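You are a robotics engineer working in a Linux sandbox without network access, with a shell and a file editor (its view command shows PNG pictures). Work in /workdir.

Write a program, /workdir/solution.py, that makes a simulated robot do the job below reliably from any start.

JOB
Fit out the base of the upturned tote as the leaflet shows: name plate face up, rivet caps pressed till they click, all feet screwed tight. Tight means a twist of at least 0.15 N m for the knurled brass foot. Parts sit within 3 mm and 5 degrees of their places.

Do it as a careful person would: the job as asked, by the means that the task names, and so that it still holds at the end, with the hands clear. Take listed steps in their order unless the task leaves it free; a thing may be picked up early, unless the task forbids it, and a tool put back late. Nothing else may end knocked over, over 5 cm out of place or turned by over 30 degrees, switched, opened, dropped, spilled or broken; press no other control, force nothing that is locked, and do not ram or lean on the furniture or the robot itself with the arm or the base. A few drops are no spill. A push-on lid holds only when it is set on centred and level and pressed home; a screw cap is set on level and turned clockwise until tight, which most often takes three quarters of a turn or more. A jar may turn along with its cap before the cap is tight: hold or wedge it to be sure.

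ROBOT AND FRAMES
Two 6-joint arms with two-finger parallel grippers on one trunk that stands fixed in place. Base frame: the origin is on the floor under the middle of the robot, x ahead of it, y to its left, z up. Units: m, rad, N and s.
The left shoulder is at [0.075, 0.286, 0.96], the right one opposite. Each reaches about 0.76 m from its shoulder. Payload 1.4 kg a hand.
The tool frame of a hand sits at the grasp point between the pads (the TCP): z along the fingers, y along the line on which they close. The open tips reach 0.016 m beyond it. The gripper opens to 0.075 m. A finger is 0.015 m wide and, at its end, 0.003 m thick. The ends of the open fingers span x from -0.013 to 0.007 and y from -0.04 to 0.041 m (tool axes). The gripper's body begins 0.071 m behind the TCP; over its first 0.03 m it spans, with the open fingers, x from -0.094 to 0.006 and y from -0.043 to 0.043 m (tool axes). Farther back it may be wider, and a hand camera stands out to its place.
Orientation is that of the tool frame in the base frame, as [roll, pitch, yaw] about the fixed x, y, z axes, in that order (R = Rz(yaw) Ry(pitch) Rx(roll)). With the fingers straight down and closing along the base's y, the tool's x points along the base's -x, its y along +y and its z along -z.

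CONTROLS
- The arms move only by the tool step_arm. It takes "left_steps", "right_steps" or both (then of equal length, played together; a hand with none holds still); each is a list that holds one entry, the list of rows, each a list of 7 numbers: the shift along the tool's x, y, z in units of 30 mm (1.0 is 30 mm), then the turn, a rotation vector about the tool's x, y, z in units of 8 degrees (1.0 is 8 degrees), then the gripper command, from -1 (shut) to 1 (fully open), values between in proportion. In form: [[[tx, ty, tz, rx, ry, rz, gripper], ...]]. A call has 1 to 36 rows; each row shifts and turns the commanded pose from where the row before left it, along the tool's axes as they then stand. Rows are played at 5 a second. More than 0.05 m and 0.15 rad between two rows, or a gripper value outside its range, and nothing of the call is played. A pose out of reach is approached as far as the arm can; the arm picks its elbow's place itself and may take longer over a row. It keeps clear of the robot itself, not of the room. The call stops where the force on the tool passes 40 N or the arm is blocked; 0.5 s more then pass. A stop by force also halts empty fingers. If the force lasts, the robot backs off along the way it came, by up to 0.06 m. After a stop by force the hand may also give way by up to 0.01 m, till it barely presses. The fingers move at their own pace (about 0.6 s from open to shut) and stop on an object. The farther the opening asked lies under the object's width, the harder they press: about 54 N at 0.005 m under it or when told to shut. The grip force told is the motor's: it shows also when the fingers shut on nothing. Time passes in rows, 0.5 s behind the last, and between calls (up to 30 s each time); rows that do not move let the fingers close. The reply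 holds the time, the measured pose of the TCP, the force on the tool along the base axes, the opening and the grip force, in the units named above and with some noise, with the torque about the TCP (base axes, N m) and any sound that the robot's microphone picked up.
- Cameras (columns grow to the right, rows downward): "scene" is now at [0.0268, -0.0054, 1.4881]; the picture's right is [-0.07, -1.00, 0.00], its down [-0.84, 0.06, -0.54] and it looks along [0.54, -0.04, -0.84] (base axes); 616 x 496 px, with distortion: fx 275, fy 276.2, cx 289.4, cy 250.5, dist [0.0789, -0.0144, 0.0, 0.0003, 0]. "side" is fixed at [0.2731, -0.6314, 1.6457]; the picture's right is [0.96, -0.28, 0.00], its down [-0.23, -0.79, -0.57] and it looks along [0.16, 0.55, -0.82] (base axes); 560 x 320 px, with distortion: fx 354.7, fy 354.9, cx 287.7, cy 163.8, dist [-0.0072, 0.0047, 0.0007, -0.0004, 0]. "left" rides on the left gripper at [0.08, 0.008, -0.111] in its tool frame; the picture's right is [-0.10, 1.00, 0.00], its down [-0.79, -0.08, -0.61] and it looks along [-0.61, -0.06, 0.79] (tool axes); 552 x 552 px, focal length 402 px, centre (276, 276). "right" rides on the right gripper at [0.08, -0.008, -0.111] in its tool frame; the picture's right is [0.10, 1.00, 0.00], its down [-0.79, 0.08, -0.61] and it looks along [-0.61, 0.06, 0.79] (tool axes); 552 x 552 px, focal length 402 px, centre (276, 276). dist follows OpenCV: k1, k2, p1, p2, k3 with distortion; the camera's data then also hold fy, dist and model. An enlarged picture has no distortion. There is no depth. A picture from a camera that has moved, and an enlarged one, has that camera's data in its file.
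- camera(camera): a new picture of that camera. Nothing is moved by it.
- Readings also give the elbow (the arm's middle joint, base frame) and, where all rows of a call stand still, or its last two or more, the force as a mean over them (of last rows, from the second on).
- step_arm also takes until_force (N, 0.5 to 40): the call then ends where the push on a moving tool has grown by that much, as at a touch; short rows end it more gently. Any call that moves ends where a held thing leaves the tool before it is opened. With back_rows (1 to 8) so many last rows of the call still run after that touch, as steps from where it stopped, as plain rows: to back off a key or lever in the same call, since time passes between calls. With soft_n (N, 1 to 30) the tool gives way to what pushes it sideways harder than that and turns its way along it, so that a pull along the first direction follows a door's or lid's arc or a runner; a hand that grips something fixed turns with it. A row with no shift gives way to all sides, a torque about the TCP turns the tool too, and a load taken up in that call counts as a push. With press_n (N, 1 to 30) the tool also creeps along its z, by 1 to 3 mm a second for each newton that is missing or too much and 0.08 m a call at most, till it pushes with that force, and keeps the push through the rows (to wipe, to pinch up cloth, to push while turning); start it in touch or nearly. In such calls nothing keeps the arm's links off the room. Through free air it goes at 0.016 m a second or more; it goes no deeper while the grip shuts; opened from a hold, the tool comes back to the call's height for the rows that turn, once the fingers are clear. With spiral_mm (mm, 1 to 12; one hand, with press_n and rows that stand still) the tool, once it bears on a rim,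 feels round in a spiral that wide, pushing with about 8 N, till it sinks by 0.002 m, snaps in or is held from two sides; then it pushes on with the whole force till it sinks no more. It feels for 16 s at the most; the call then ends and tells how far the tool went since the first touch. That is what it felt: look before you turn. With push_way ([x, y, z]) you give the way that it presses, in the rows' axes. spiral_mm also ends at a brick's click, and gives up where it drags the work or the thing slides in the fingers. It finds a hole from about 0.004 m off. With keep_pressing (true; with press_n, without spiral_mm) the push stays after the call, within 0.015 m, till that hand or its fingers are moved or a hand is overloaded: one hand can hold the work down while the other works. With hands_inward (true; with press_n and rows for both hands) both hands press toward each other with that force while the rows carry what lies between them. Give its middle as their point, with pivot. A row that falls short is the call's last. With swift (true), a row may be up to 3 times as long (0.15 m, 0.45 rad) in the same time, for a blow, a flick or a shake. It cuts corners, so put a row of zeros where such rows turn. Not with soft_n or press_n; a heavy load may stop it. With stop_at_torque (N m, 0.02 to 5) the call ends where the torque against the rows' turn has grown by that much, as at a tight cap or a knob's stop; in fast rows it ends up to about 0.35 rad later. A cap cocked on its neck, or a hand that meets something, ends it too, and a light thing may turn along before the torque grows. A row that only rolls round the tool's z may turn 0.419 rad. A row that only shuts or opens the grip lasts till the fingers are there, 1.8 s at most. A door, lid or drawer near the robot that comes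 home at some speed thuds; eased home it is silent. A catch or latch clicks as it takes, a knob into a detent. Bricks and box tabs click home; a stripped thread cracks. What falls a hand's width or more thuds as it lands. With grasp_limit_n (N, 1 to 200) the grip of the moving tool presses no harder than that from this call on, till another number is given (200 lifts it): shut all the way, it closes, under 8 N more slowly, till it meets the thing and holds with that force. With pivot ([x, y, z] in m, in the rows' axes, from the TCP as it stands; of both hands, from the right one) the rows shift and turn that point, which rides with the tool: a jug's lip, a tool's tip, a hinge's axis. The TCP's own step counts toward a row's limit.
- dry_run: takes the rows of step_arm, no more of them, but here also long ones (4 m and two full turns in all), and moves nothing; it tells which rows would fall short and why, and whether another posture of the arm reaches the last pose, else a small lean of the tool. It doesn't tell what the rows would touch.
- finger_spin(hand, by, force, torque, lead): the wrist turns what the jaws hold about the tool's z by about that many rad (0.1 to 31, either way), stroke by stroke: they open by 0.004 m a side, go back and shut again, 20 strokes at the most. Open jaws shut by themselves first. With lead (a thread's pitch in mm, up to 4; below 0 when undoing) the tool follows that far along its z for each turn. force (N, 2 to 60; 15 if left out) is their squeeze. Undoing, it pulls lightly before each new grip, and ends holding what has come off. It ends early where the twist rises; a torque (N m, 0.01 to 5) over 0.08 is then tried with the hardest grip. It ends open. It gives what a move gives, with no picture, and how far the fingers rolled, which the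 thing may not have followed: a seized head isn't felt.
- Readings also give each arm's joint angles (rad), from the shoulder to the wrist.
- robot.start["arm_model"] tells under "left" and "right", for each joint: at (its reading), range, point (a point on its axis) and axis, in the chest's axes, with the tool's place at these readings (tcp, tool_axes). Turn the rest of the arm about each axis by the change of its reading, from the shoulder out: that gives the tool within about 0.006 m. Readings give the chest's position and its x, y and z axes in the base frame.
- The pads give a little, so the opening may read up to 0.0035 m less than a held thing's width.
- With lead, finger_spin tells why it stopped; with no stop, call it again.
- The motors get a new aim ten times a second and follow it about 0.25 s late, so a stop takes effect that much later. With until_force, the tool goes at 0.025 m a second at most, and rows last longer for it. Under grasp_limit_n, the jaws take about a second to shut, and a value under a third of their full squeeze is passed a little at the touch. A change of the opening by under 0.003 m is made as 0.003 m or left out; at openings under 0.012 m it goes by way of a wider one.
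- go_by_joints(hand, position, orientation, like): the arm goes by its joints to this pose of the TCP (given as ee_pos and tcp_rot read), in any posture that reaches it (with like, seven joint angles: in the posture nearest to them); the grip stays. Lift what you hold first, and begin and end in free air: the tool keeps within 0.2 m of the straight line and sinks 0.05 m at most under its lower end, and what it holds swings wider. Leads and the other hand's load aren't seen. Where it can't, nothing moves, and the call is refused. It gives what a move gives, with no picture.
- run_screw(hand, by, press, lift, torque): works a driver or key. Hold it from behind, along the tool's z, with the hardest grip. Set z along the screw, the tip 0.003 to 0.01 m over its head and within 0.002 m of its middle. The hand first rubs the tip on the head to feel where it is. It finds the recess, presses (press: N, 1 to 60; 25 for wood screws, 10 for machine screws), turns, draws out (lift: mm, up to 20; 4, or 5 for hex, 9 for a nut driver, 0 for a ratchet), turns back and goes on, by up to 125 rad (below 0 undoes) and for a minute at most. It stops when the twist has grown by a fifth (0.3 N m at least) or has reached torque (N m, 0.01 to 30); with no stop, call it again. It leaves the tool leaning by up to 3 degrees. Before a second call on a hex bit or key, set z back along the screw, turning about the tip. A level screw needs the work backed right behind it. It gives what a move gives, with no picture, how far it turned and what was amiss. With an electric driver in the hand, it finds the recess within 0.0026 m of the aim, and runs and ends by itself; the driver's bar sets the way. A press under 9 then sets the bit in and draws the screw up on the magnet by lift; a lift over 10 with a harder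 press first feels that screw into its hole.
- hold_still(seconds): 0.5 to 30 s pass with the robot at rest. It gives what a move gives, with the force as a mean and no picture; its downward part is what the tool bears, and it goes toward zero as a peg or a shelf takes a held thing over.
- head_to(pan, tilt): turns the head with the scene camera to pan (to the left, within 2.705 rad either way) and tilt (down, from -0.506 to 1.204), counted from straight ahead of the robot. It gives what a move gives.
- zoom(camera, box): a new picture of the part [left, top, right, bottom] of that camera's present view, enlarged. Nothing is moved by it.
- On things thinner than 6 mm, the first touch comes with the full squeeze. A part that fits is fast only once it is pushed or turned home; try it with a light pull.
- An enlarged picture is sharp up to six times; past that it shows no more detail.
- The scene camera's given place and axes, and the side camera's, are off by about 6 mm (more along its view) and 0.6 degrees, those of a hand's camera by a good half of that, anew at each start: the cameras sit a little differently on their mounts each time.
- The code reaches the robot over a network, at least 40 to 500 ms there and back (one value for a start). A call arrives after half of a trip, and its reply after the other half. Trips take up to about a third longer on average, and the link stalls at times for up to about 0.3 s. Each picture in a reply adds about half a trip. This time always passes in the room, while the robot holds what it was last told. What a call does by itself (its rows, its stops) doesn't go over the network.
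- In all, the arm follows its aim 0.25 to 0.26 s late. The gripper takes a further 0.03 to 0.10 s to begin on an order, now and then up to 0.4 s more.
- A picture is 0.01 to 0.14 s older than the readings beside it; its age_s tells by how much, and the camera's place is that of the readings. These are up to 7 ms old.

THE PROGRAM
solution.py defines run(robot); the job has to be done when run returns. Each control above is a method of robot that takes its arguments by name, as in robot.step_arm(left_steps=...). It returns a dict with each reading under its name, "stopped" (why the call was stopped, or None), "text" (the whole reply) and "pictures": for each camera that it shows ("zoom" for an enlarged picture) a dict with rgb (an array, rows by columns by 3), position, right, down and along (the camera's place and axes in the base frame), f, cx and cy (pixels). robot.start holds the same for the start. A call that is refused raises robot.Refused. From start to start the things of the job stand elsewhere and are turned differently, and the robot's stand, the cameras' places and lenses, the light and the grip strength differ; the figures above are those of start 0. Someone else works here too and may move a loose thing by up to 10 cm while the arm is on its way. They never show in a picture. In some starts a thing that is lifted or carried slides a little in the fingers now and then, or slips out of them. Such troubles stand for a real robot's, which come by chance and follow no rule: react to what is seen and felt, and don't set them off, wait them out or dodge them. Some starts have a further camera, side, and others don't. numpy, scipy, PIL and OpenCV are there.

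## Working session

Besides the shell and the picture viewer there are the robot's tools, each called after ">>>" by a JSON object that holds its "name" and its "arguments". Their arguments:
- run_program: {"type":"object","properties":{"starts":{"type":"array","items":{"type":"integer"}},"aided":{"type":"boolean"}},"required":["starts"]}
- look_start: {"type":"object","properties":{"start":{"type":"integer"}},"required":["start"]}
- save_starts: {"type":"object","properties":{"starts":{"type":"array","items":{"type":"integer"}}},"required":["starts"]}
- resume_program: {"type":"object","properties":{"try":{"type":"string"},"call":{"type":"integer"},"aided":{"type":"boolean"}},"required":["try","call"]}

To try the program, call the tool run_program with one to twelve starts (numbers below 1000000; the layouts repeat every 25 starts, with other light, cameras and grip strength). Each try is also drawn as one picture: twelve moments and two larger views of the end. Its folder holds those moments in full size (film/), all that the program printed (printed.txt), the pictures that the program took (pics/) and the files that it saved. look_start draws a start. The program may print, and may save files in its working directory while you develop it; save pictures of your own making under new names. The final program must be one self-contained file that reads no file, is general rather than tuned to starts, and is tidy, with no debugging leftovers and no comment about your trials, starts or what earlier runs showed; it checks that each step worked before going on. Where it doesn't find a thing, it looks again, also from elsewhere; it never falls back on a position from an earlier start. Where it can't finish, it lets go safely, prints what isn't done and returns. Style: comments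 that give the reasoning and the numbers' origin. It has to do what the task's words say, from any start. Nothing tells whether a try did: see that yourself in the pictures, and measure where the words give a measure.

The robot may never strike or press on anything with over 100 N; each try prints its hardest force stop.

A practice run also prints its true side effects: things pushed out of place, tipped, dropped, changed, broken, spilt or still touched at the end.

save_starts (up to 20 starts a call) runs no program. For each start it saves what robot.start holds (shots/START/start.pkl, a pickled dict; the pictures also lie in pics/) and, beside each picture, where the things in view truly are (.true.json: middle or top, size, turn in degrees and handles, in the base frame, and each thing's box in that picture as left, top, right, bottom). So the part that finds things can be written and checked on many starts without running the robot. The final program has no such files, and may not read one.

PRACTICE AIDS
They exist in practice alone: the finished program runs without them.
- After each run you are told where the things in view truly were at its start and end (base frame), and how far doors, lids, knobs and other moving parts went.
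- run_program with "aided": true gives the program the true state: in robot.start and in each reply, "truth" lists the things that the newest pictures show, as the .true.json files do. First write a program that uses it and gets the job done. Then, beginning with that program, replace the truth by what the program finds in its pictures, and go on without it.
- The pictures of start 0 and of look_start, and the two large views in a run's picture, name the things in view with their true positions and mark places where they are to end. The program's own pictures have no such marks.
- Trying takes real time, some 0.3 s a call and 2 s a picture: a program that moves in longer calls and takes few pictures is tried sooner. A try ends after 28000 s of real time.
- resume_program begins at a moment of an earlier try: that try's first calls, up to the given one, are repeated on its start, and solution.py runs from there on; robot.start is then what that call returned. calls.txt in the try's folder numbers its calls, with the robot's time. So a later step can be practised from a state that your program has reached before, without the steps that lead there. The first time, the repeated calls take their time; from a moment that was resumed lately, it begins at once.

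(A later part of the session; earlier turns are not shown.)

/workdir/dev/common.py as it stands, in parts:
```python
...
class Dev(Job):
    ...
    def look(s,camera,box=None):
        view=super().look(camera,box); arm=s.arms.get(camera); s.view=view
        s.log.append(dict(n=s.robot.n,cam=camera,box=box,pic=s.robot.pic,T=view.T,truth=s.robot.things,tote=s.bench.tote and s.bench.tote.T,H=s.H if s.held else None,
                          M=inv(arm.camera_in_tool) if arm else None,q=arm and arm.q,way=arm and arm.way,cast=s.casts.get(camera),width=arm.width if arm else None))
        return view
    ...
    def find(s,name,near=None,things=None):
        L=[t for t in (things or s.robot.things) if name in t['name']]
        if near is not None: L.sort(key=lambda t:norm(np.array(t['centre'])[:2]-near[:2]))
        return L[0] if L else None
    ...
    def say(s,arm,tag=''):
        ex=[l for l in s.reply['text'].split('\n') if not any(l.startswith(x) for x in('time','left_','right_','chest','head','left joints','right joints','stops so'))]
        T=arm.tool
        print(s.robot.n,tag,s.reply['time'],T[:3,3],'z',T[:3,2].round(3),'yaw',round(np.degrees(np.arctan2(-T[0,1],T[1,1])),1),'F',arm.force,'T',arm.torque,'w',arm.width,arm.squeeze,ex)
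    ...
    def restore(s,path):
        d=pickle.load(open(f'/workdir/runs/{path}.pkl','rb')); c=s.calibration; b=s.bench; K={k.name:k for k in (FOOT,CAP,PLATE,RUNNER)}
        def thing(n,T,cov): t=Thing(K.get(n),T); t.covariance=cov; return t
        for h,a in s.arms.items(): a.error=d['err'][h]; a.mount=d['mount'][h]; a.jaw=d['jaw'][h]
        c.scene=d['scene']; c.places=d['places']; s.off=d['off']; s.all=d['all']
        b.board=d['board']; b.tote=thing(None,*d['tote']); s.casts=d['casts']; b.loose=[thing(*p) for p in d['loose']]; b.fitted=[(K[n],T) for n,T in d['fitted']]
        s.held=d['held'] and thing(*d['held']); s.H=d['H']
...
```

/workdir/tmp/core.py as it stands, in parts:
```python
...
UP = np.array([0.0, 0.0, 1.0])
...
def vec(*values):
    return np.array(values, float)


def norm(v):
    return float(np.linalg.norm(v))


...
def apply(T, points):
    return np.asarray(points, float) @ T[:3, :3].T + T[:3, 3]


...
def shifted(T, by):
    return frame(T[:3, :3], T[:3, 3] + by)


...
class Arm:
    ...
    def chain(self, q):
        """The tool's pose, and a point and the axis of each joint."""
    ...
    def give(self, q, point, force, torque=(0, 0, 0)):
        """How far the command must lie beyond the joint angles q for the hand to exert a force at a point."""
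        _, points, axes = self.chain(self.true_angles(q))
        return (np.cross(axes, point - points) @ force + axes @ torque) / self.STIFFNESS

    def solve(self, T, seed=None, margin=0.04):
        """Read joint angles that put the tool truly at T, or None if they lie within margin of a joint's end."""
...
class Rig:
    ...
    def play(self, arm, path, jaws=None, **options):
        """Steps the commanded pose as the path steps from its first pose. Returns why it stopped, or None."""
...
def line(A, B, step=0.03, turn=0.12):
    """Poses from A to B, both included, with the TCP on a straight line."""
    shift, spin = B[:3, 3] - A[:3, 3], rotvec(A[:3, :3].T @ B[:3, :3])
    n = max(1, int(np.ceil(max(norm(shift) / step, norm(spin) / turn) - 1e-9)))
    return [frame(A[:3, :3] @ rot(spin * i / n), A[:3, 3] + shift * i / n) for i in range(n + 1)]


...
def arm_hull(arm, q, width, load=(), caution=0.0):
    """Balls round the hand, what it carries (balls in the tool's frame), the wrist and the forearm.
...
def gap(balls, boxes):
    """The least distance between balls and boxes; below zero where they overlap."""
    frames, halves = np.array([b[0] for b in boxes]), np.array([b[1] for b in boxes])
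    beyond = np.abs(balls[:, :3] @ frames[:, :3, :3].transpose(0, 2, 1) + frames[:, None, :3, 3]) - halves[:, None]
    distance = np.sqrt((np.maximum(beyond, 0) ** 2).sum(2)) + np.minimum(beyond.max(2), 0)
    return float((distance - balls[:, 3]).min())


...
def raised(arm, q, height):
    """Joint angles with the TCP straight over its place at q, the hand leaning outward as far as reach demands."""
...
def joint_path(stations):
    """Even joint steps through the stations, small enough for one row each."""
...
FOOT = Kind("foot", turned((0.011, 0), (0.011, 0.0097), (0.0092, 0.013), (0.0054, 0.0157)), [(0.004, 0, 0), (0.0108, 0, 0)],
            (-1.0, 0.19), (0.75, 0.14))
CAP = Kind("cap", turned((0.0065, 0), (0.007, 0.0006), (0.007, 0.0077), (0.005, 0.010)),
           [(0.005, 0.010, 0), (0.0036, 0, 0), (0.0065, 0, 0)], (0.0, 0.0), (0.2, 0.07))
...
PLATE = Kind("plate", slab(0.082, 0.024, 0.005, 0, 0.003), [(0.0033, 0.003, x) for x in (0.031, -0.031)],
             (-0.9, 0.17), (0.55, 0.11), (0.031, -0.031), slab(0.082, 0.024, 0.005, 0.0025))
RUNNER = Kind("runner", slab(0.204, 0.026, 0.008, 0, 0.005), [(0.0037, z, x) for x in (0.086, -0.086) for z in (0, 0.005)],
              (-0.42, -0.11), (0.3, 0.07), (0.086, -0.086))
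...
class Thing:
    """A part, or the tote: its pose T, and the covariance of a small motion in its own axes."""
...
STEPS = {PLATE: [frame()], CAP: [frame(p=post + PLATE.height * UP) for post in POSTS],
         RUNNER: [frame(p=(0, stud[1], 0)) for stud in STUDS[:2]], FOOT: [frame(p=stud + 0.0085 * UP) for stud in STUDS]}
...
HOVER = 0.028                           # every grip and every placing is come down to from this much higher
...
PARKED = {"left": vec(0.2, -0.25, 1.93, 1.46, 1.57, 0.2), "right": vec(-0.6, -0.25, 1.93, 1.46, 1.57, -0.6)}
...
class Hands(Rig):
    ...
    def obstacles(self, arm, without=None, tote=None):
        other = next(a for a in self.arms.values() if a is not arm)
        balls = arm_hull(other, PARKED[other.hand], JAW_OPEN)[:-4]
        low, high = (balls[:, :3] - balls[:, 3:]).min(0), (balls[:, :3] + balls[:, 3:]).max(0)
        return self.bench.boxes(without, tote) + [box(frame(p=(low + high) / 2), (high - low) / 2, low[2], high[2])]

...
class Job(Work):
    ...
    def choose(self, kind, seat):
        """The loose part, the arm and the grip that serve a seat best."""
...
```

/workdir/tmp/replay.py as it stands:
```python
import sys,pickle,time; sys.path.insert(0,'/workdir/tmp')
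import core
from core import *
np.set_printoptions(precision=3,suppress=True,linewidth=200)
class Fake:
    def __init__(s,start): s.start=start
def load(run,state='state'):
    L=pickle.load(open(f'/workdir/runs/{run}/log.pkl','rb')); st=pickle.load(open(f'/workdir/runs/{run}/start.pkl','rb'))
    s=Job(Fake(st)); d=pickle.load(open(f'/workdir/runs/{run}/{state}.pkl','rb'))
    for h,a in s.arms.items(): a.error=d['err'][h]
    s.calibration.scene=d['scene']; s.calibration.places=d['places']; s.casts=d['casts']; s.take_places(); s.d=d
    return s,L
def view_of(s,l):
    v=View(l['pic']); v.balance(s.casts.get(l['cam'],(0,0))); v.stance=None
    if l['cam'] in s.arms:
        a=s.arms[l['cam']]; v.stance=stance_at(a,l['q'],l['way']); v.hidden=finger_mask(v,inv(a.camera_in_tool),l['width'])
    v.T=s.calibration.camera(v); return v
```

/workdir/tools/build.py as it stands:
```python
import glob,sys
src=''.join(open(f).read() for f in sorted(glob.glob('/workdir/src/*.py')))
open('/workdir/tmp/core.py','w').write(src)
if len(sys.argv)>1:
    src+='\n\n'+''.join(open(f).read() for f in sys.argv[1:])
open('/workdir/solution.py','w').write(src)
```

>>> {"name": "run_program", "arguments": {"starts": [7,1,0], "aided": true}}

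```text
start 7: the program ran to its end; ended at 700 s after 457 calls; force stops 0; side effects: none; picture: runs/030_start7/film.png
truly, at the start (base frame, m): upturned tote bag middle [0.431, -0.071, 0.818], turned -169.0 degrees; leather runner middle [0.406, 0.237, 0.759], turned -94.0 degrees; leather runner middle [0.472, 0.233, 0.759], turned -94.0 degrees; brass name plate middle [0.434, -0.266, 0.758], turned -94.0 degrees; rivet cap middle [0.4, -0.202, 0.754], turned -107.0 degrees; rivet cap middle [0.378, -0.265, 0.754], turned 1.0 degrees; knurled brass foot middle [0.534, 0.239, 0.757], turned -89.0 degrees; knurled brass foot middle [0.246, 0.026, 0.757], turned -91.0 degrees; knurled brass foot middle [0.485, -0.334, 0.757], turned 18.0 degrees; knurled brass foot middle [0.342, -0.246, 0.757], turned 112.0 degrees; tote job board middle [0.377, -0.016, 0.748], turned -94.0 degrees
truly, at the end (base frame, m): upturned tote bag middle [0.431, -0.071, 0.818], turned -169.0 degrees; leather runner middle [0.406, 0.237, 0.759], turned -94.0 degrees; leather runner middle [0.423, -0.035, 0.876], turned 11.0 degrees; brass name plate middle [0.43, -0.072, 0.875], turned -169.0 degrees; rivet cap middle [0.401, -0.077, 0.883], turned -9.0 degrees; rivet cap middle [0.461, -0.065, 0.883], turned -18.0 degrees; knurled brass foot middle [0.534, 0.239, 0.757], turned -89.0 degrees; knurled brass foot middle [0.246, 0.026, 0.757], turned -91.0 degrees; knurled brass foot middle [0.485, -0.334, 0.757], turned 18.0 degrees; knurled brass foot middle [0.342, -0.247, 0.757], turned 112.0 degrees; tote job board middle [0.377, -0.016, 0.748], turned -94.0 degrees; tote leaflet middle [0.754, -0.087, 0.873], turned -96.0 degrees
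2.1, 3.5] False None
251 HEARD : snap
251 press 19 17.5 [-1.8, -2.1, 4.8] True None
255 seated cap True [-31.2, -0.0, 4.2] 0.6
255 DONE ('cap', [-30.6, -0.2, 8.5], 151.0, 0, 'bag', [0.431, -0.071, 0.818], -169.0, 0) t 405.9 cpu 28
kept cap0 at call 255
255 choose cap [396.6, -203.7, 749.0] right 0.1 -10
259 spot cap 1.2 [0.7, -0.7, 0.0] 0
277 going on 0.05 True -10
292 aim [[0.0, -0.0]] over [[0.2, -0.2, 11.7]]
295 dab [[-0.4, -1.6, 12.0]] [29.8, -3.8, 13.5] 162.0 1
305 aim [[-0.1, 0.4]] over [[0.9, 0.2, 11.8]]
308 dab [[1.0, 0.0, 11.6]] [30.2, -1.8, 13.5] 161.0 0
316 aim [[-0.3, 0.6]] over [[0.6, 0.5, 12.3]]
319 dab [[1.1, -0.2, 11.7]] [30.2, -1.8, 13.5] 162.0 0
337 aim [[-0.4, 0.8]] over [[-0.5, 1.7, 11.2]]
340 dab [[1.8, 2.0, 6.6]] [31.6, -0.0, 9.5] 161.0 1
345 seated cap True [31.3, -0.5, 2.3] 0.2
359 press 12 9.7 [-0.7, -1.3, 0.2] False None
360 HEARD : snap
360 press 19 15.9 [-0.8, -0.7, 1.8] True None
364 seated cap True [31.5, 0.2, 2.8] 1.9
364 DONE ('cap', [30.6, 0.2, 8.5], 160.0, 0, 'bag', [0.431, -0.071, 0.818], -169.0, 0) t 509.3 cpu 31
kept cap1 at call 364
364 choose runner [473.9, 238.7, 757.0] left 0.51 30
369 spot runner 1.18 [1.2, 2.0, 0.0] 0
387 going on 0.42 True 30
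404 aim [[0.4, -0.1], [0.4, 0.0]] over [[-0.1, 0.5, 16.4], [-0.1, -0.1, 16.9]]
406 dab [[1.8, -1.5, -2.1], [1.8, -1.8, 1.1]] [0.8, -37.8, 3.5] 180.0 0
411 seated runner True [0.8, -37.4, -1.7] 0.4
411 DONE ('runner', [1.0, -36.9, 1.5], 180.0, 0, 'bag', [0.431, -0.071, 0.818], -169.0, 0) t 574.9 cpu 35
kept runner0 at call 411
411 choose runner [407.5, 241.2, 757.0] right 1.19 40
Fitting a runner: there is no free way.
solution.py:1762: RuntimeWarning: invalid value encountered in arccos
  self.note("seated", kind.name, found, seen[:3, 3], round(np.degrees(np.arccos(seen[2, 2])), 1))
420 seated runner False [-0.0, 37.0, 0.0] nan
420 choose runner [407.5, 241.2, 757.0] right 1.17 40
Fitting a runner: there is no free way.
429 seated runner False [0.0, 37.0, -0.0] 0.0
429 choose runner [407.5, 241.2, 757.0] right 1.17 40
Fitting a runner: there is no free way.
438 seated runner False [0.0, 37.0, 0.0] 0.0
438 choose runner [407.5, 241.2, 757.0] right 1.17 40
Fitting a runner: there is no free way.
447 seated runner False [0.0, 37.0, 0.0] 0.0
447 choose runner [407.5, 241.2, 757.0] right 1.17 40
Fitting a runner: there is no free way.
456 seated runner False [0.0, 37.0, 0.0] 0.0
456 choose runner [407.5, 241.2, 757.0] right 1.18 40
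Fitting a runner: there is no free way.
GAVE UP

start 1: the program ran to its end; ended at 193 s after 89 calls; force stops 0; side effects: none; picture: runs/030_start1/film.png
truly, at the start (base frame, m): upturned tote bag middle [0.47, -0.085, 0.818], turned -92.0 degrees; leather runner middle [0.473, 0.19, 0.759], turned -92.0 degrees; leather runner middle [0.539, 0.188, 0.759], turned -92.0 degrees; brass name plate middle [0.515, -0.312, 0.758], turned -92.0 degrees; rivet cap middle [0.475, -0.408, 0.754], turned -85.0 degrees; knurled brass foot middle [0.367, 0.242, 0.757], turned 178.0 degrees; knurled brass foot middle [0.597, 0.247, 0.757], turned 71.0 degrees; knurled brass foot middle [0.585, -0.091, 0.757], turned -144.0 degrees; knurled brass foot middle [0.418, -0.277, 0.757], turned 162.0 degrees
truly, at the end (base frame, m): upturned tote bag middle [0.47, -0.085, 0.818], turned -92.0 degrees; leather runner middle [0.473, 0.19, 0.759], turned -92.0 degrees; leather runner middle [0.539, 0.188, 0.759], turned -92.0 degrees; brass name plate middle [0.515, -0.312, 0.758], turned -92.0 degrees; rivet cap middle [0.597, -0.007, 0.754], turned 78.0 degrees; rivet cap middle [0.475, -0.408, 0.754], turned -85.0 degrees; knurled brass foot middle [0.367, 0.242, 0.757], turned 178.0 degrees; knurled brass foot middle [0.597, 0.247, 0.757], turned 71.0 degrees; knurled brass foot middle [0.584, -0.091, 0.757], turned -144.0 degrees; knurled brass foot middle [0.418, -0.277, 0.757], turned 162.0 degrees; tote job board middle [0.45, -0.064, 0.748], turned -92.0 degrees; tote leaflet middle [0.777, 0.01, 0.873], turned -78.0 degrees
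left misfit 7.0
right misfit 18.3
58 off [0.0125 0.     0.    ] -0.005125066124288324
kept state at call 58
70 gripped 178.2 [ 0.4415 -0.1698  0.8913] z [-0.004 -0.003 -1.   ] yaw 0.4 F [-5.35 -1.7  -0.37] T [ 0.09 -0.09 -0.01] w 0.0054 29.3 []
71 pull 179.2 [ 0.4412 -0.1696  0.8915] z [ 0.004  0.001 -1.   ] yaw 0.5 F [5.6 1.  1. ] T [0.03 0.17 0.  ] w 0.0054 29.9 []
     ([0.47, -0.085, 0.818], -92.0, 0)
73 pull 180.6 [ 0.4404 -0.1696  0.8913] z [ 0.023  0.006 -1.   ] yaw 0.5 F [6.2 0.9 0.6] T [-0.01  0.18  0.08] w 0.0054 29.4 []
     ([0.47, -0.085, 0.818], -92.0, 0)
75 pull 182.0 [ 0.4397 -0.1694  0.8915] z [ 0.038  0.009 -0.999] yaw 0.2 F [ 2.5 -0.3 -0.6] T [0.05 0.14 0.09] w 0.0054 29.2 []
     ([0.47, -0.085, 0.818], -92.0, 0)
77 pull 183.4 [ 0.4389 -0.1696  0.8916] z [ 0.059  0.013 -0.998] yaw 0.1 F [7.8 1.3 1.1] T [-0.07  0.19  0.06] w 0.0054 29.5 []
     ([0.47, -0.085, 0.818], -92.0, 0)
79 pull 184.8 [ 0.4384 -0.1695  0.8916] z [ 0.08   0.011 -0.997] yaw -0.1 F [8.4 1.  1.7] T [-0.07  0.15  0.02] w 0.0054 29.5 []
     ([0.47, -0.085, 0.818], -92.0, 0)
81 pull 186.2 [ 0.4376 -0.169   0.8915] z [ 0.099  0.012 -0.995] yaw -0.2 F [10.1  1.   1.3] T [-0.02  0.12  0.06] w 0.0054 29.3 []
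     ([0.47, -0.085, 0.818], -92.0, 0)
83 pull 187.6 [ 0.4373 -0.1692  0.8912] z [ 0.113  0.014 -0.994] yaw -0.2 F [ 7.8 -0.1  0.3] T [-0.09  0.08  0.03] w 0.0054 29.0 []
     ([0.47, -0.085, 0.818], -92.0, 0)
85 pull 189.0 [ 0.4367 -0.1692  0.891 ] z [ 0.132  0.012 -0.991] yaw -0.3 F [8.6 0.2 0.2] T [-0.09  0.13  0.06] w 0.0054 29.6 []
     ([0.47, -0.085, 0.818], -92.0, 0)
     ([0.47, -0.085, 0.818], -92.0, 0)

start 0: the program ran to its end; ended at 174 s after 87 calls; force stops 0; side effects: none; picture: runs/030_start0/film.png
truly, at the start (base frame, m): upturned tote bag middle [0.546, -0.061, 0.818], turned 11.0 degrees; leather runner middle [0.5, 0.167, 0.759], turned -93.0 degrees; leather runner middle [0.566, 0.164, 0.759], turned -93.0 degrees; brass name plate middle [0.539, -0.335, 0.758], turned -93.0 degrees; rivet cap middle [0.503, -0.25, 0.754], turned -39.0 degrees; rivet cap middle [0.497, -0.442, 0.754], turned 101.0 degrees; knurled brass foot middle [0.303, 0.128, 0.748], turned -172.0 degrees; knurled brass foot middle [0.333, -0.077, 0.757], turned 146.0 degrees; knurled brass foot middle [0.313, -0.142, 0.752], turned -161.0 degrees; knurled brass foot middle [0.475, -0.211, 0.757], turned 61.0 degrees; tote job board middle [0.476, -0.087, 0.748], turned -93.0 degrees
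truly, at the end (base frame, m): upturned tote bag middle [0.546, -0.061, 0.818], turned 11.0 degrees; leather runner middle [0.5, 0.167, 0.759], turned -93.0 degrees; leather runner middle [0.566, 0.164, 0.759], turned -93.0 degrees; brass name plate middle [0.539, -0.335, 0.758], turned -93.0 degrees; rivet cap middle [0.503, -0.25, 0.754], turned -39.0 degrees; rivet cap middle [0.497, -0.442, 0.754], turned 101.0 degrees; knurled brass foot middle [0.303, 0.128, 0.748], turned -172.0 degrees; knurled brass foot middle [0.333, -0.077, 0.757], turned 146.0 degrees; knurled brass foot middle [0.313, -0.142, 0.752], turned -162.0 degrees; knurled brass foot middle [0.475, -0.211, 0.757], turned 61.0 degrees; tote job board middle [0.476, -0.087, 0.748], turned -93.0 degrees
left misfit 5.5
right misfit 6.7
57 off [-0.0048  0.0106  0.    ] 0.023276804952945276
kept state at call 57
68 gripped 161.9 [ 0.4429 -0.0326  0.8945] z [ 0.257 -0.006 -0.966] yaw -0.3 F [-1.72 -1.79 -0.08] T [ 0.14 -0.05  0.  ] w 0.0053 32.5 []
69 pull 162.9 [ 0.4425 -0.0323  0.895 ] z [ 0.268 -0.002 -0.964] yaw -0.4 F [9.4 6.3 1.3] T [-0.03  0.22 -0.03] w 0.0053 33.1 []
     ([0.546, -0.061, 0.818], 11.0, 0)
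71 pull 164.0 [ 0.442  -0.0323  0.8948] z [ 0.279 -0.003 -0.96 ] yaw -0.5 F [4.8 1.3 1.4] T [0.05 0.15 0.08] w 0.0053 32.5 []
     ([0.546, -0.061, 0.818], 11.0, 0)
73 pull 165.0 [ 0.4415 -0.0321  0.8947] z [ 0.296  0.001 -0.955] yaw -0.7 F [5.8 2.3 0.6] T [-0.02  0.08  0.05] w 0.0053 32.9 []
     ([0.546, -0.061, 0.818], 11.0, 0)
75 pull 166.1 [ 0.441  -0.032   0.8948] z [ 0.312  0.003 -0.95 ] yaw -0.9 F [9.8 5.2 0.9] T [-0.03  0.19  0.01] w 0.0053 32.8 []
     ([0.546, -0.061, 0.818], 11.0, 0)
77 pull 167.2 [ 0.4399 -0.0319  0.8945] z [ 0.325  0.001 -0.946] yaw -1.2 F [ 7.4  2.2 -0.6] T [0.05 0.12 0.08] w 0.0053 33.2 []
     ([0.546, -0.061, 0.818], 11.0, 0)
79 pull 168.2 [ 0.4388 -0.0322  0.8947] z [ 0.343  0.001 -0.939] yaw -1.6 F [13.2  3.9  0.2] T [-0.11  0.23  0.05] w 0.0053 33.3 []
     ([0.546, -0.061, 0.818], 11.0, 0)
81 pull 169.3 [ 0.4381 -0.032   0.8944] z [ 0.358 -0.001 -0.934] yaw -1.9 F [ 8.7  2.  -0.4] T [-0.04  0.14  0.02] w 0.0053 33.0 []
     ([0.546, -0.061, 0.818], 11.0, 0)
83 pull 170.5 [ 0.4375 -0.032   0.8946] z [ 0.371 -0.002 -0.929] yaw -2.2 F [13.5  4.1 -0.1] T [-0.08  0.2   0.03] w 0.0053 32.7 []
     ([0.546, -0.061, 0.818], 11.0, 0)
     ([0.546, -0.061, 0.818], 11.0, 0)
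```

```bash
cd /workdir; cat > dev/t15.py <<'E'
def run(robot):
    s=Dev(robot); s.restore('030_start1/state'); a=min(s.arms.values(),key=lambda a:a.width); a.jaw=0.0
    P=a.tool; q0=a.q.copy(); last=a.chain(q0)[0]
    def push(F):
        nonlocal last
        new=a.chain(q0+a.give(q0,apply(P,(0,0,0.013)),vec(*F)))[0]
        st=s.play(a,line(last,new,0.01,0.05)+[new]); last=new; s.say(a,f'push {F}'); s.look(a.hand); t=s.find('bag'); print('    ',t and (t['centre'],t['yaw'],t['tilt']),st)
    for f in (0,4,8,11,14,17,20): push((0,0,f))
    push((0,0,0))
    for f in (6,10,14,18,22): push((-f,0,0))
    push((0,0,0))
E
python3 tools/build.py dev/common.py dev/t15.py; head -30 runs/030_start7/printed.txt
```

```text
left misfit 4.5
right misfit 8.5
58 off [ 0.0016 -0.0004  0.    ] -0.004967718687852479
kept state at call 58
66 inspect plate right 0.7 [430.2, -268.1, 757.0] 0
69 inspect plate right 1.0 [432.1, -267.6, 757.0] 0
73 inspect runner left 1.11 [473.9, 238.7, 757.0] 0
76 inspect runner left 1.15 [407.5, 241.2, 757.0] 0
79 inspect foot left 1.04 [246.4, 20.6, 749.0] 0
83 inspect foot right 1.05 [340.7, -248.1, 749.0] 0
86 inspect foot right 1.13 [478.7, -338.7, 749.0] 0
89 inspect cap right 1.47 [396.6, -203.7, 749.0] 0
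93 inspect foot left 1.15 [533.0, 243.7, 749.0] 0
97 inspect cap right 1.3 [376.3, -267.9, 749.0] 0
kept found at call 97
97 choose plate [432.1, -267.6, 757.0] right 0.18 5
101 spot plate 1.02 [1.8, 1.2, 0.0] 0
110 going on 0.32 True 4
131 aim [[0.2, 0.0], [0.2, 0.0]] over [[-1.7, 0.8, 17.0], [-1.7, 0.5, 17.2]]
133 dab [[-2.3, 1.7, 10.0], [-2.3, 1.9, 9.1]] [-1.8, 1.4, 9.5] 0.0 1
147 aim [[0.3, -0.1], [0.3, 0.0]] over [[0.5, -0.1, 12.8], [0.5, 0.1, 12.8]]
149 dab [[-0.8, -0.6, 8.7], [-0.8, -0.5, 9.4]] [-2.2, -0.6, 9.5] 0.0 1
158 aim [[1.1, 0.1], [1.1, 0.3]] over [[0.3, 0.4, 14.9], [0.3, 0.5, 14.9]]
160 dab [[1.8, 0.8, 3.6], [1.8, 1.1, 3.1]] [1.2, 0.8, 3.5] 0.0 1
165 seated plate True [1.1, 0.5, 2.0] 0.8
173 press 6 7.1 [0.6, 0.9, 3.0] False None
177 seated plate True [1.2, 0.9, 1.5] 4.9
177 DONE ('plate', [1.2, 0.8, 0.5], 0.0, 0, 'bag', [0.431, -0.071, 0.818], -169.0, 0) t 324.7 cpu 24
kept plate0 at call 177
177 choose cap [376.3, -267.9, 749.0] right 0.0 0
```

>>> {"name": "resume_program", "arguments": {"try": "030_start1", "call": 70, "aided": true}}

```text
start 1: the program ran to its end; ended at 206 s after 30 calls; force stops 0; side effects: ft bag is still touched; picture: runs/031_start1/film.png
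truly, at the start (base frame, m): upturned tote bag middle [0.47, -0.085, 0.818], turned -92.0 degrees; leather runner middle [0.473, 0.19, 0.759], turned -92.0 degrees; leather runner middle [0.539, 0.188, 0.759], turned -92.0 degrees; brass name plate middle [0.515, -0.312, 0.758], turned -92.0 degrees; rivet cap middle [0.475, -0.408, 0.754], turned -85.0 degrees; knurled brass foot middle [0.367, 0.242, 0.757], turned 178.0 degrees; knurled brass foot middle [0.597, 0.247, 0.757], turned 71.0 degrees; knurled brass foot middle [0.585, -0.091, 0.757], turned -144.0 degrees; knurled brass foot middle [0.418, -0.277, 0.757], turned 162.0 degrees
truly, at the end (base frame, m): upturned tote bag middle [0.47, -0.085, 0.818], turned -92.0 degrees; leather runner middle [0.473, 0.19, 0.759], turned -92.0 degrees; leather runner middle [0.539, 0.188, 0.759], turned -92.0 degrees; brass name plate middle [0.515, -0.312, 0.758], turned -92.0 degrees; rivet cap middle [0.475, -0.408, 0.754], turned -85.0 degrees; knurled brass foot middle [0.367, 0.242, 0.757], turned 178.0 degrees; knurled brass foot middle [0.597, 0.247, 0.757], turned 71.0 degrees; knurled brass foot middle [0.584, -0.091, 0.757], turned -144.0 degrees; knurled brass foot middle [0.418, -0.277, 0.757], turned 162.0 degrees; tote job board middle [0.45, -0.064, 0.748], turned -92.0 degrees; tote leaflet middle [0.777, 0.01, 0.873], turned -78.0 degrees
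ne
9 push (0, 0, 11) 185.4 [ 0.4408 -0.1696  0.8924] z [-0.009 -0.001 -1.   ] yaw 0.4 F [ 1.2  0.1 -9.8] T [0.08 0.07 0.  ] w 0.0054 29.3 []
     ([0.47, -0.085, 0.818], -92.0, 0) None
11 push (0, 0, 14) 187.0 [ 0.4407 -0.1695  0.8925] z [-0.009 -0.001 -1.   ] yaw 0.4 F [  0.6   0.3 -11. ] T [-0.04  0.11  0.02] w 0.0054 29.4 []
     ([0.47, -0.085, 0.818], -92.0, 0) None
13 push (0, 0, 17) 188.6 [ 0.4409 -0.1691  0.8935] z [-0.008  0.001 -1.   ] yaw 0.4 F [ -0.1   0.8 -13.3] T [-0.02  0.14  0.04] w 0.0054 29.0 []
     ([0.47, -0.084, 0.819], -92.0, 0) None
15 push (0, 0, 20) 190.1 [ 0.4415 -0.1683  0.8973] z [ 0.002  0.004 -1.   ] yaw 0.3 F [  0.9   0.7 -15.5] T [-0.19  0.25 -0.02] w 0.0054 29.1 []
     ([0.47, -0.084, 0.821], -92.0, 1) None
17 push (0, 0, 0) 192.7 [ 0.4421 -0.1698  0.8916] z [ 0.001 -0.009 -1.   ] yaw 0.3 F [-3.6 -2.4 -3.5] T [ 0.21 -0.13 -0.01] w 0.0054 29.3 []
     ([0.47, -0.085, 0.818], -92.0, 0) None
19 push (-6, 0, 0) 194.8 [ 0.4397 -0.1696  0.8921] z [-0.009 -0.005 -1.   ] yaw 0.3 F [ 7.4 -0.7  0.8] T [0.12 0.06 0.01] w 0.0054 28.8 []
     ([0.47, -0.085, 0.818], -92.0, 0) None
21 push (-10, 0, 0) 196.9 [ 0.4388 -0.1694  0.8919] z [-0.017 -0.003 -1.   ] yaw 0.4 F [ 7.5 -0.1 -0.2] T [ 0.04 -0.16  0.  ] w 0.0054 29.5 []
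     ([0.47, -0.085, 0.818], -92.0, 0) None
23 push (-14, 0, 0) 198.4 [ 0.4378 -0.1698  0.8917] z [-0.011 -0.001 -1.   ] yaw 0.4 F [11.2  1.6  1.5] T [-0.06 -0.19 -0.01] w 0.0054 28.8 ['right hand out of reach, approached as far as the arm can: row 2 (row 2: joint 4 at its end (1 is at the shoulder); short by 0.003 m and 0.017 rad)']
     ([0.47, -0.085, 0.818], -92.0, 0) None
25 push (-18, 0, 0) 199.8 [ 0.4376 -0.1699  0.8918] z [-0.008  0.    -1.   ] yaw 0.4 F [14.8  2.3  2. ] T [-0.06 -0.08  0.02] w 0.0054 28.8 ['right hand out of reach, approached as far as the arm can: row 1 (row 1: joint 4 at its end (1 is at the shoulder); short by 0.005 m and 0.035 rad)']
     ([0.47, -0.085, 0.818], -92.0, 0) None
27 push (-22, 0, 0) 201.2 [ 0.4373 -0.1698  0.8918] z [-0.001  0.003 -1.   ] yaw 0.3 F [15.5  1.7  1.6] T [-0.06  0.06  0.04] w 0.0054 29.1 ['right hand out of reach, approached as far as the arm can: row 1 (row 1: joint 4 at its end (1 is at the shoulder); short by 0.005 m and 0.035 rad)']
     ([0.47, -0.085, 0.818], -92.0, 0) None
29 push (0, 0, 0) 205.3 [ 0.4442 -0.1705  0.8911] z [ 0.053  0.014 -0.999] yaw 1.1 F [-3.   1.9  0.4] T [-0.08  0.18 -0.04] w 0.0054 29.6 []
     ([0.47, -0.085, 0.818], -92.0, 0) None
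```

```bash
cd /workdir; cat >> tmp/replay.py <<'E'
def restore(s):
    d=s.d; b=s.bench; K={k.name:k for k in (FOOT,CAP,PLATE,RUNNER)}
    def thing(n,T,cov): t=Thing(K.get(n),T); t.covariance=cov; return t
    b.board=d['board']; b.tote=thing(None,*d['tote']); b.loose=[thing(*p) for p in d['loose']]; b.fitted=[(K[n],T) for n,T in d['fitted']]
    s.held=d['held'] and thing(*d['held']); s.H=d['H']; return b
E
cat > tmp/r1.py <<'E'
import sys; sys.path.insert(0,'tmp')
from replay import *
s,L=load('030_start7','runner0'); b=restore(s)
seat=[x for x in STEPS[RUNNER] if norm((x-b.fitted[-1][1])[:2,3])>0.01][0]
a,part,grip=s.choose(RUNNER,seat); a.q=PARKED[a.hand]; P=shifted(grip(part.T),HOVER*UP); q=a.solve(P); print(a.hand,P[:3,3],q)
B=s.obstacles(a)
for h in (0,0.8,0.84,0.92,0.95,0.98,1.01,1.05):
    r=raised(a,q,h); print(h,r)
    if r is None: continue
    path=joint_path([a.q,r,q]); g=[[gap(arm_hull(a,x,0.036),[bb]) for bb in B] for x in path]; g=np.array(g); print('  ',g.min(1).round(3),g.argmin(1),len(B))
E
python3 tmp/r1.py; sed -n 30,45p runs/030_start7/printed.txt
```

```text
right [0.404 0.201 0.801] [ 0.92   1.114  0.91   0.469  1.211 -0.542]
0 [ 0.92   1.114  0.91   0.469  1.211 -0.542]
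   [ 0.089  0.093  0.099  0.106  0.113  0.121  0.129  0.137  0.146  0.155  0.165  0.174  0.179  0.174  0.163  0.153  0.142  0.133  0.123  0.114  0.105  0.097  0.089  0.081  0.074  0.068  0.062  0.057
  0.052  0.048  0.044  0.042  0.039  0.036  0.027  0.022  0.018  0.006 -0.003  0.002 -0.005 -0.008 -0.013 -0.018 -0.011 -0.004  0.001 -0.004 -0.011 -0.018 -0.019 -0.018 -0.003  0.011  0.026  0.027
  0.021] [ 0  0  0  0  0  0  0  0  0  0  0  0  0 21 21 21 21 21 21 21 21 21 21 21 21 21 21 21 21 21 21 21 21  6  6  6  6  9  9  9 16  6  6  6  6  6 14 14 16 16 16  6  6  6  6 22 22] 28
0.8 [ 0.92   1.114  0.91   0.469  1.211 -0.542]
   [ 0.089  0.093  0.099  0.106  0.113  0.121  0.129  0.137  0.146  0.155  0.165  0.174  0.179  0.174  0.163  0.153  0.142  0.133  0.123  0.114  0.105  0.097  0.089  0.081  0.074  0.068  0.062  0.057
  0.052  0.048  0.044  0.042  0.039  0.036  0.027  0.022  0.018  0.006 -0.003  0.002 -0.005 -0.008 -0.013 -0.018 -0.011 -0.004  0.001 -0.004 -0.011 -0.018 -0.019 -0.018 -0.003  0.011  0.026  0.027
  0.021] [ 0  0  0  0  0  0  0  0  0  0  0  0  0 21 21 21 21 21 21 21 21 21 21 21 21 21 21 21 21 21 21 21 21  6  6  6  6  9  9  9 16  6  6  6  6  6 14 14 16 16 16  6  6  6  6 22 22] 28
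0.84 [ 0.92   1.072  0.834  0.587  1.211 -0.542]
   [0.089 0.094 0.1   0.107 0.114 0.122 0.13  0.138 0.147 0.156 0.165 0.175 0.183 0.178 0.168 0.158 0.148 0.138 0.129 0.12  0.112 0.104 0.096 0.089 0.082 0.075 0.069 0.064 0.059 0.054 0.05  0.047 0.044
 0.042 0.041 0.041 0.038 0.027 0.019 0.018 0.018 0.014 0.004 0.004 0.006 0.013 0.023 0.024 0.021 0.016 0.009 0.008 0.008 0.015 0.027 0.027 0.017 0.027 0.021] [ 0  0  0  0  0  0  0  0  0  0  0  0  0 21 21 21 21 21 21 21 21 21 21 21 21 21 21 21 21 21 21 21 21 21 21 21  9  9  9  9 16 16 10 10  6  6  6 14 14 16 16 16  6  6  6 27 27 27 22] 28
0.92 [ 0.918  0.908  0.874  0.603  1.204 -0.539]
   [ 0.089  0.094  0.101  0.108  0.116  0.124  0.132  0.141  0.151  0.16   0.17   0.18   0.187  0.179  0.17   0.16   0.151  0.143  0.135  0.127  0.119  0.112  0.106  0.1    0.094  0.088  0.083  0.079
  0.075  0.071  0.068  0.066  0.064  0.063  0.062  0.062  0.062  0.06   0.06   0.058  0.052  0.05   0.054  0.062  0.069  0.072  0.07   0.067  0.057  0.045  0.031  0.018  0.006 -0.006 -0.003  0.008
  0.022  0.021] [ 0  0  0  0  0  0  0  0  0  0  0  0  0 21 21 21 21 21 21 21 21 21 21 21 21 21 21 21 21 21 21 21 21 21 21 21 14 14 14 10 10 10 10  6  6 15 15 16 27 27 27 27 27 27 27 27 27 22] 28
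0.95 [ 0.918  0.925  0.723  0.737  1.204 -0.539]
   [ 0.089  0.095  0.101  0.109  0.117  0.125  0.134  0.143  0.152  0.162  0.171  0.181  0.191  0.184  0.175  0.166  0.157  0.149  0.141  0.134  0.127  0.12   0.114  0.108  0.102  0.097  0.093  0.089
  0.085  0.082  0.078  0.076  0.073  0.072  0.07   0.07   0.07   0.07   0.071  0.073  0.076  0.075  0.074  0.077  0.084  0.092  0.097  0.085  0.07   0.056  0.044  0.03   0.018  0.006 -0.006 -0.003
 -0.001  0.002  0.015  0.025  0.021] [ 0  0  0  0  0  0  0  0  0  0  0  0  0 21 21 21 21 21 21 21 21 21 21 21 21 21 21 21 21 21 21 21 21 21 21 21 21 21 21 21 21 10 10 10 10  6 15 27 27 27 27 27 27 27 27 27 27 27 27 27 22] 28
0.98 [ 0.916  0.797  0.894  0.587  1.197 -0.535]
   [ 0.089  0.094  0.101  0.109  0.117  0.125  0.134  0.144  0.153  0.163  0.173  0.183  0.188  0.183  0.174  0.165  0.157  0.149  0.142  0.135  0.128  0.122  0.116  0.111  0.106  0.102  0.098  0.094
  0.091  0.088  0.086  0.084  0.083  0.082  0.082  0.083  0.084  0.085  0.087  0.09   0.09   0.092  0.098  0.106  0.102  0.086  0.071  0.055  0.04   0.027  0.013 -0.001 -0.013 -0.008 -0.004 -0.001
  0.008  0.022  0.021] [ 0  0  0  0  0  0  0  0  0  0  0  0  0 21 21 21 21 21 21 21 21 21 21 21 21 21 21 21 21 21 21 21 21 21 21 21 21 21 21 21 10 10 10 10 27 27 27 27 27 27 27 27 27 27 27 27 27 27 22] 28
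1.01 [ 0.916  0.835  0.706  0.738  1.197 -0.535]
   [ 0.089  0.095  0.102  0.11   0.119  0.127  0.136  0.146  0.156  0.165  0.175  0.185  0.196  0.187  0.179  0.17   0.163  0.155  0.149  0.142  0.136  0.13   0.125  0.12   0.116  0.112  0.108  0.104
  0.101  0.099  0.097  0.094  0.093  0.091  0.09   0.09   0.09   0.091  0.093  0.095  0.098  0.102  0.106  0.111  0.115  0.1    0.085  0.069  0.054  0.039  0.027  0.013 -0.001 -0.013 -0.008 -0.004
 -0.002  0.     0.002  0.015  0.024  0.021] [ 0  0  0  0  0  0  0  0  0  0  0  0  0 21 21 21 21 21 21 21 21 21 21 21 21 21 21 21 21 21 21 21 21 21 21 21 21 21 21 21 21 21 21 21 21 27 27 27 27 27 27 27 27 27 27 27 27 27 27 27 27 22] 28
1.05 [ 0.914  0.741  0.778  0.653  1.191 -0.53 ]
   [ 0.089  0.095  0.103  0.111  0.119  0.128  0.138  0.147  0.157  0.168  0.178  0.188  0.195  0.188  0.18   0.173  0.166  0.159  0.152  0.146  0.14   0.136  0.131  0.127  0.123  0.12   0.117  0.113
  0.11   0.106  0.103  0.101  0.1    0.099  0.098  0.099  0.1    0.101  0.104  0.107  0.111  0.115  0.119  0.118  0.102  0.086  0.07   0.054  0.038  0.022  0.01  -0.002 -0.015 -0.013 -0.008 -0.004
 -0.001  0.001  0.007  0.022  0.021] [ 0  0  0  0  0  0  0  0  0  0  0  0  0 21 21 21 21 21 21 21 21 21 21 21 21 21 21 21 21 21 21 21 21 21 21 21 21 21 21 21 21 21 21 27 27 27 27 27 27 27 27 27 27 27 27 27 27 27 27 27 22] 28
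177 choose cap [376.3, -267.9, 749.0] right 0.0 0
183 spot cap 1.44 [-0.5, 0.2, 0.0] 0
195 going on 0.4 True 0
207 aim [[0.0, -0.0]] over [[0.4, -0.8, 10.6]]
210 dab [[0.4, -1.1, 10.0]] [-28.6, -0.5, 13.5] 151.0 1
219 aim [[-0.0, 0.9]] over [[0.6, 1.7, 12.2]]
222 dab [[-0.8, 2.6, 9.9]] [-30.0, 2.8, 13.5] 152.0 1
229 aim [[-0.0, 0.5]] over [[0.0, 1.8, 12.4]]
232 dab [[-1.7, 0.2, 5.1]] [-30.4, 0.8, 9.5] 151.0 1
237 seated cap True [-31.0, 0.2, 5.2] 1.4
250 press 12 12.0 [-1.6, -2.1, 3.5] False None
251 HEARD : snap
251 press 19 17.5 [-1.8, -2.1, 4.8] True None
255 seated cap True [-31.2, -0.0, 4.2] 0.6
255 DONE ('cap', [-30.6, -0.2, 8.5], 151.0, 0, 'bag', [0.431, -0.071, 0.818], -169.0, 0) t 405.9 cpu 28
kept cap0 at call 255
```

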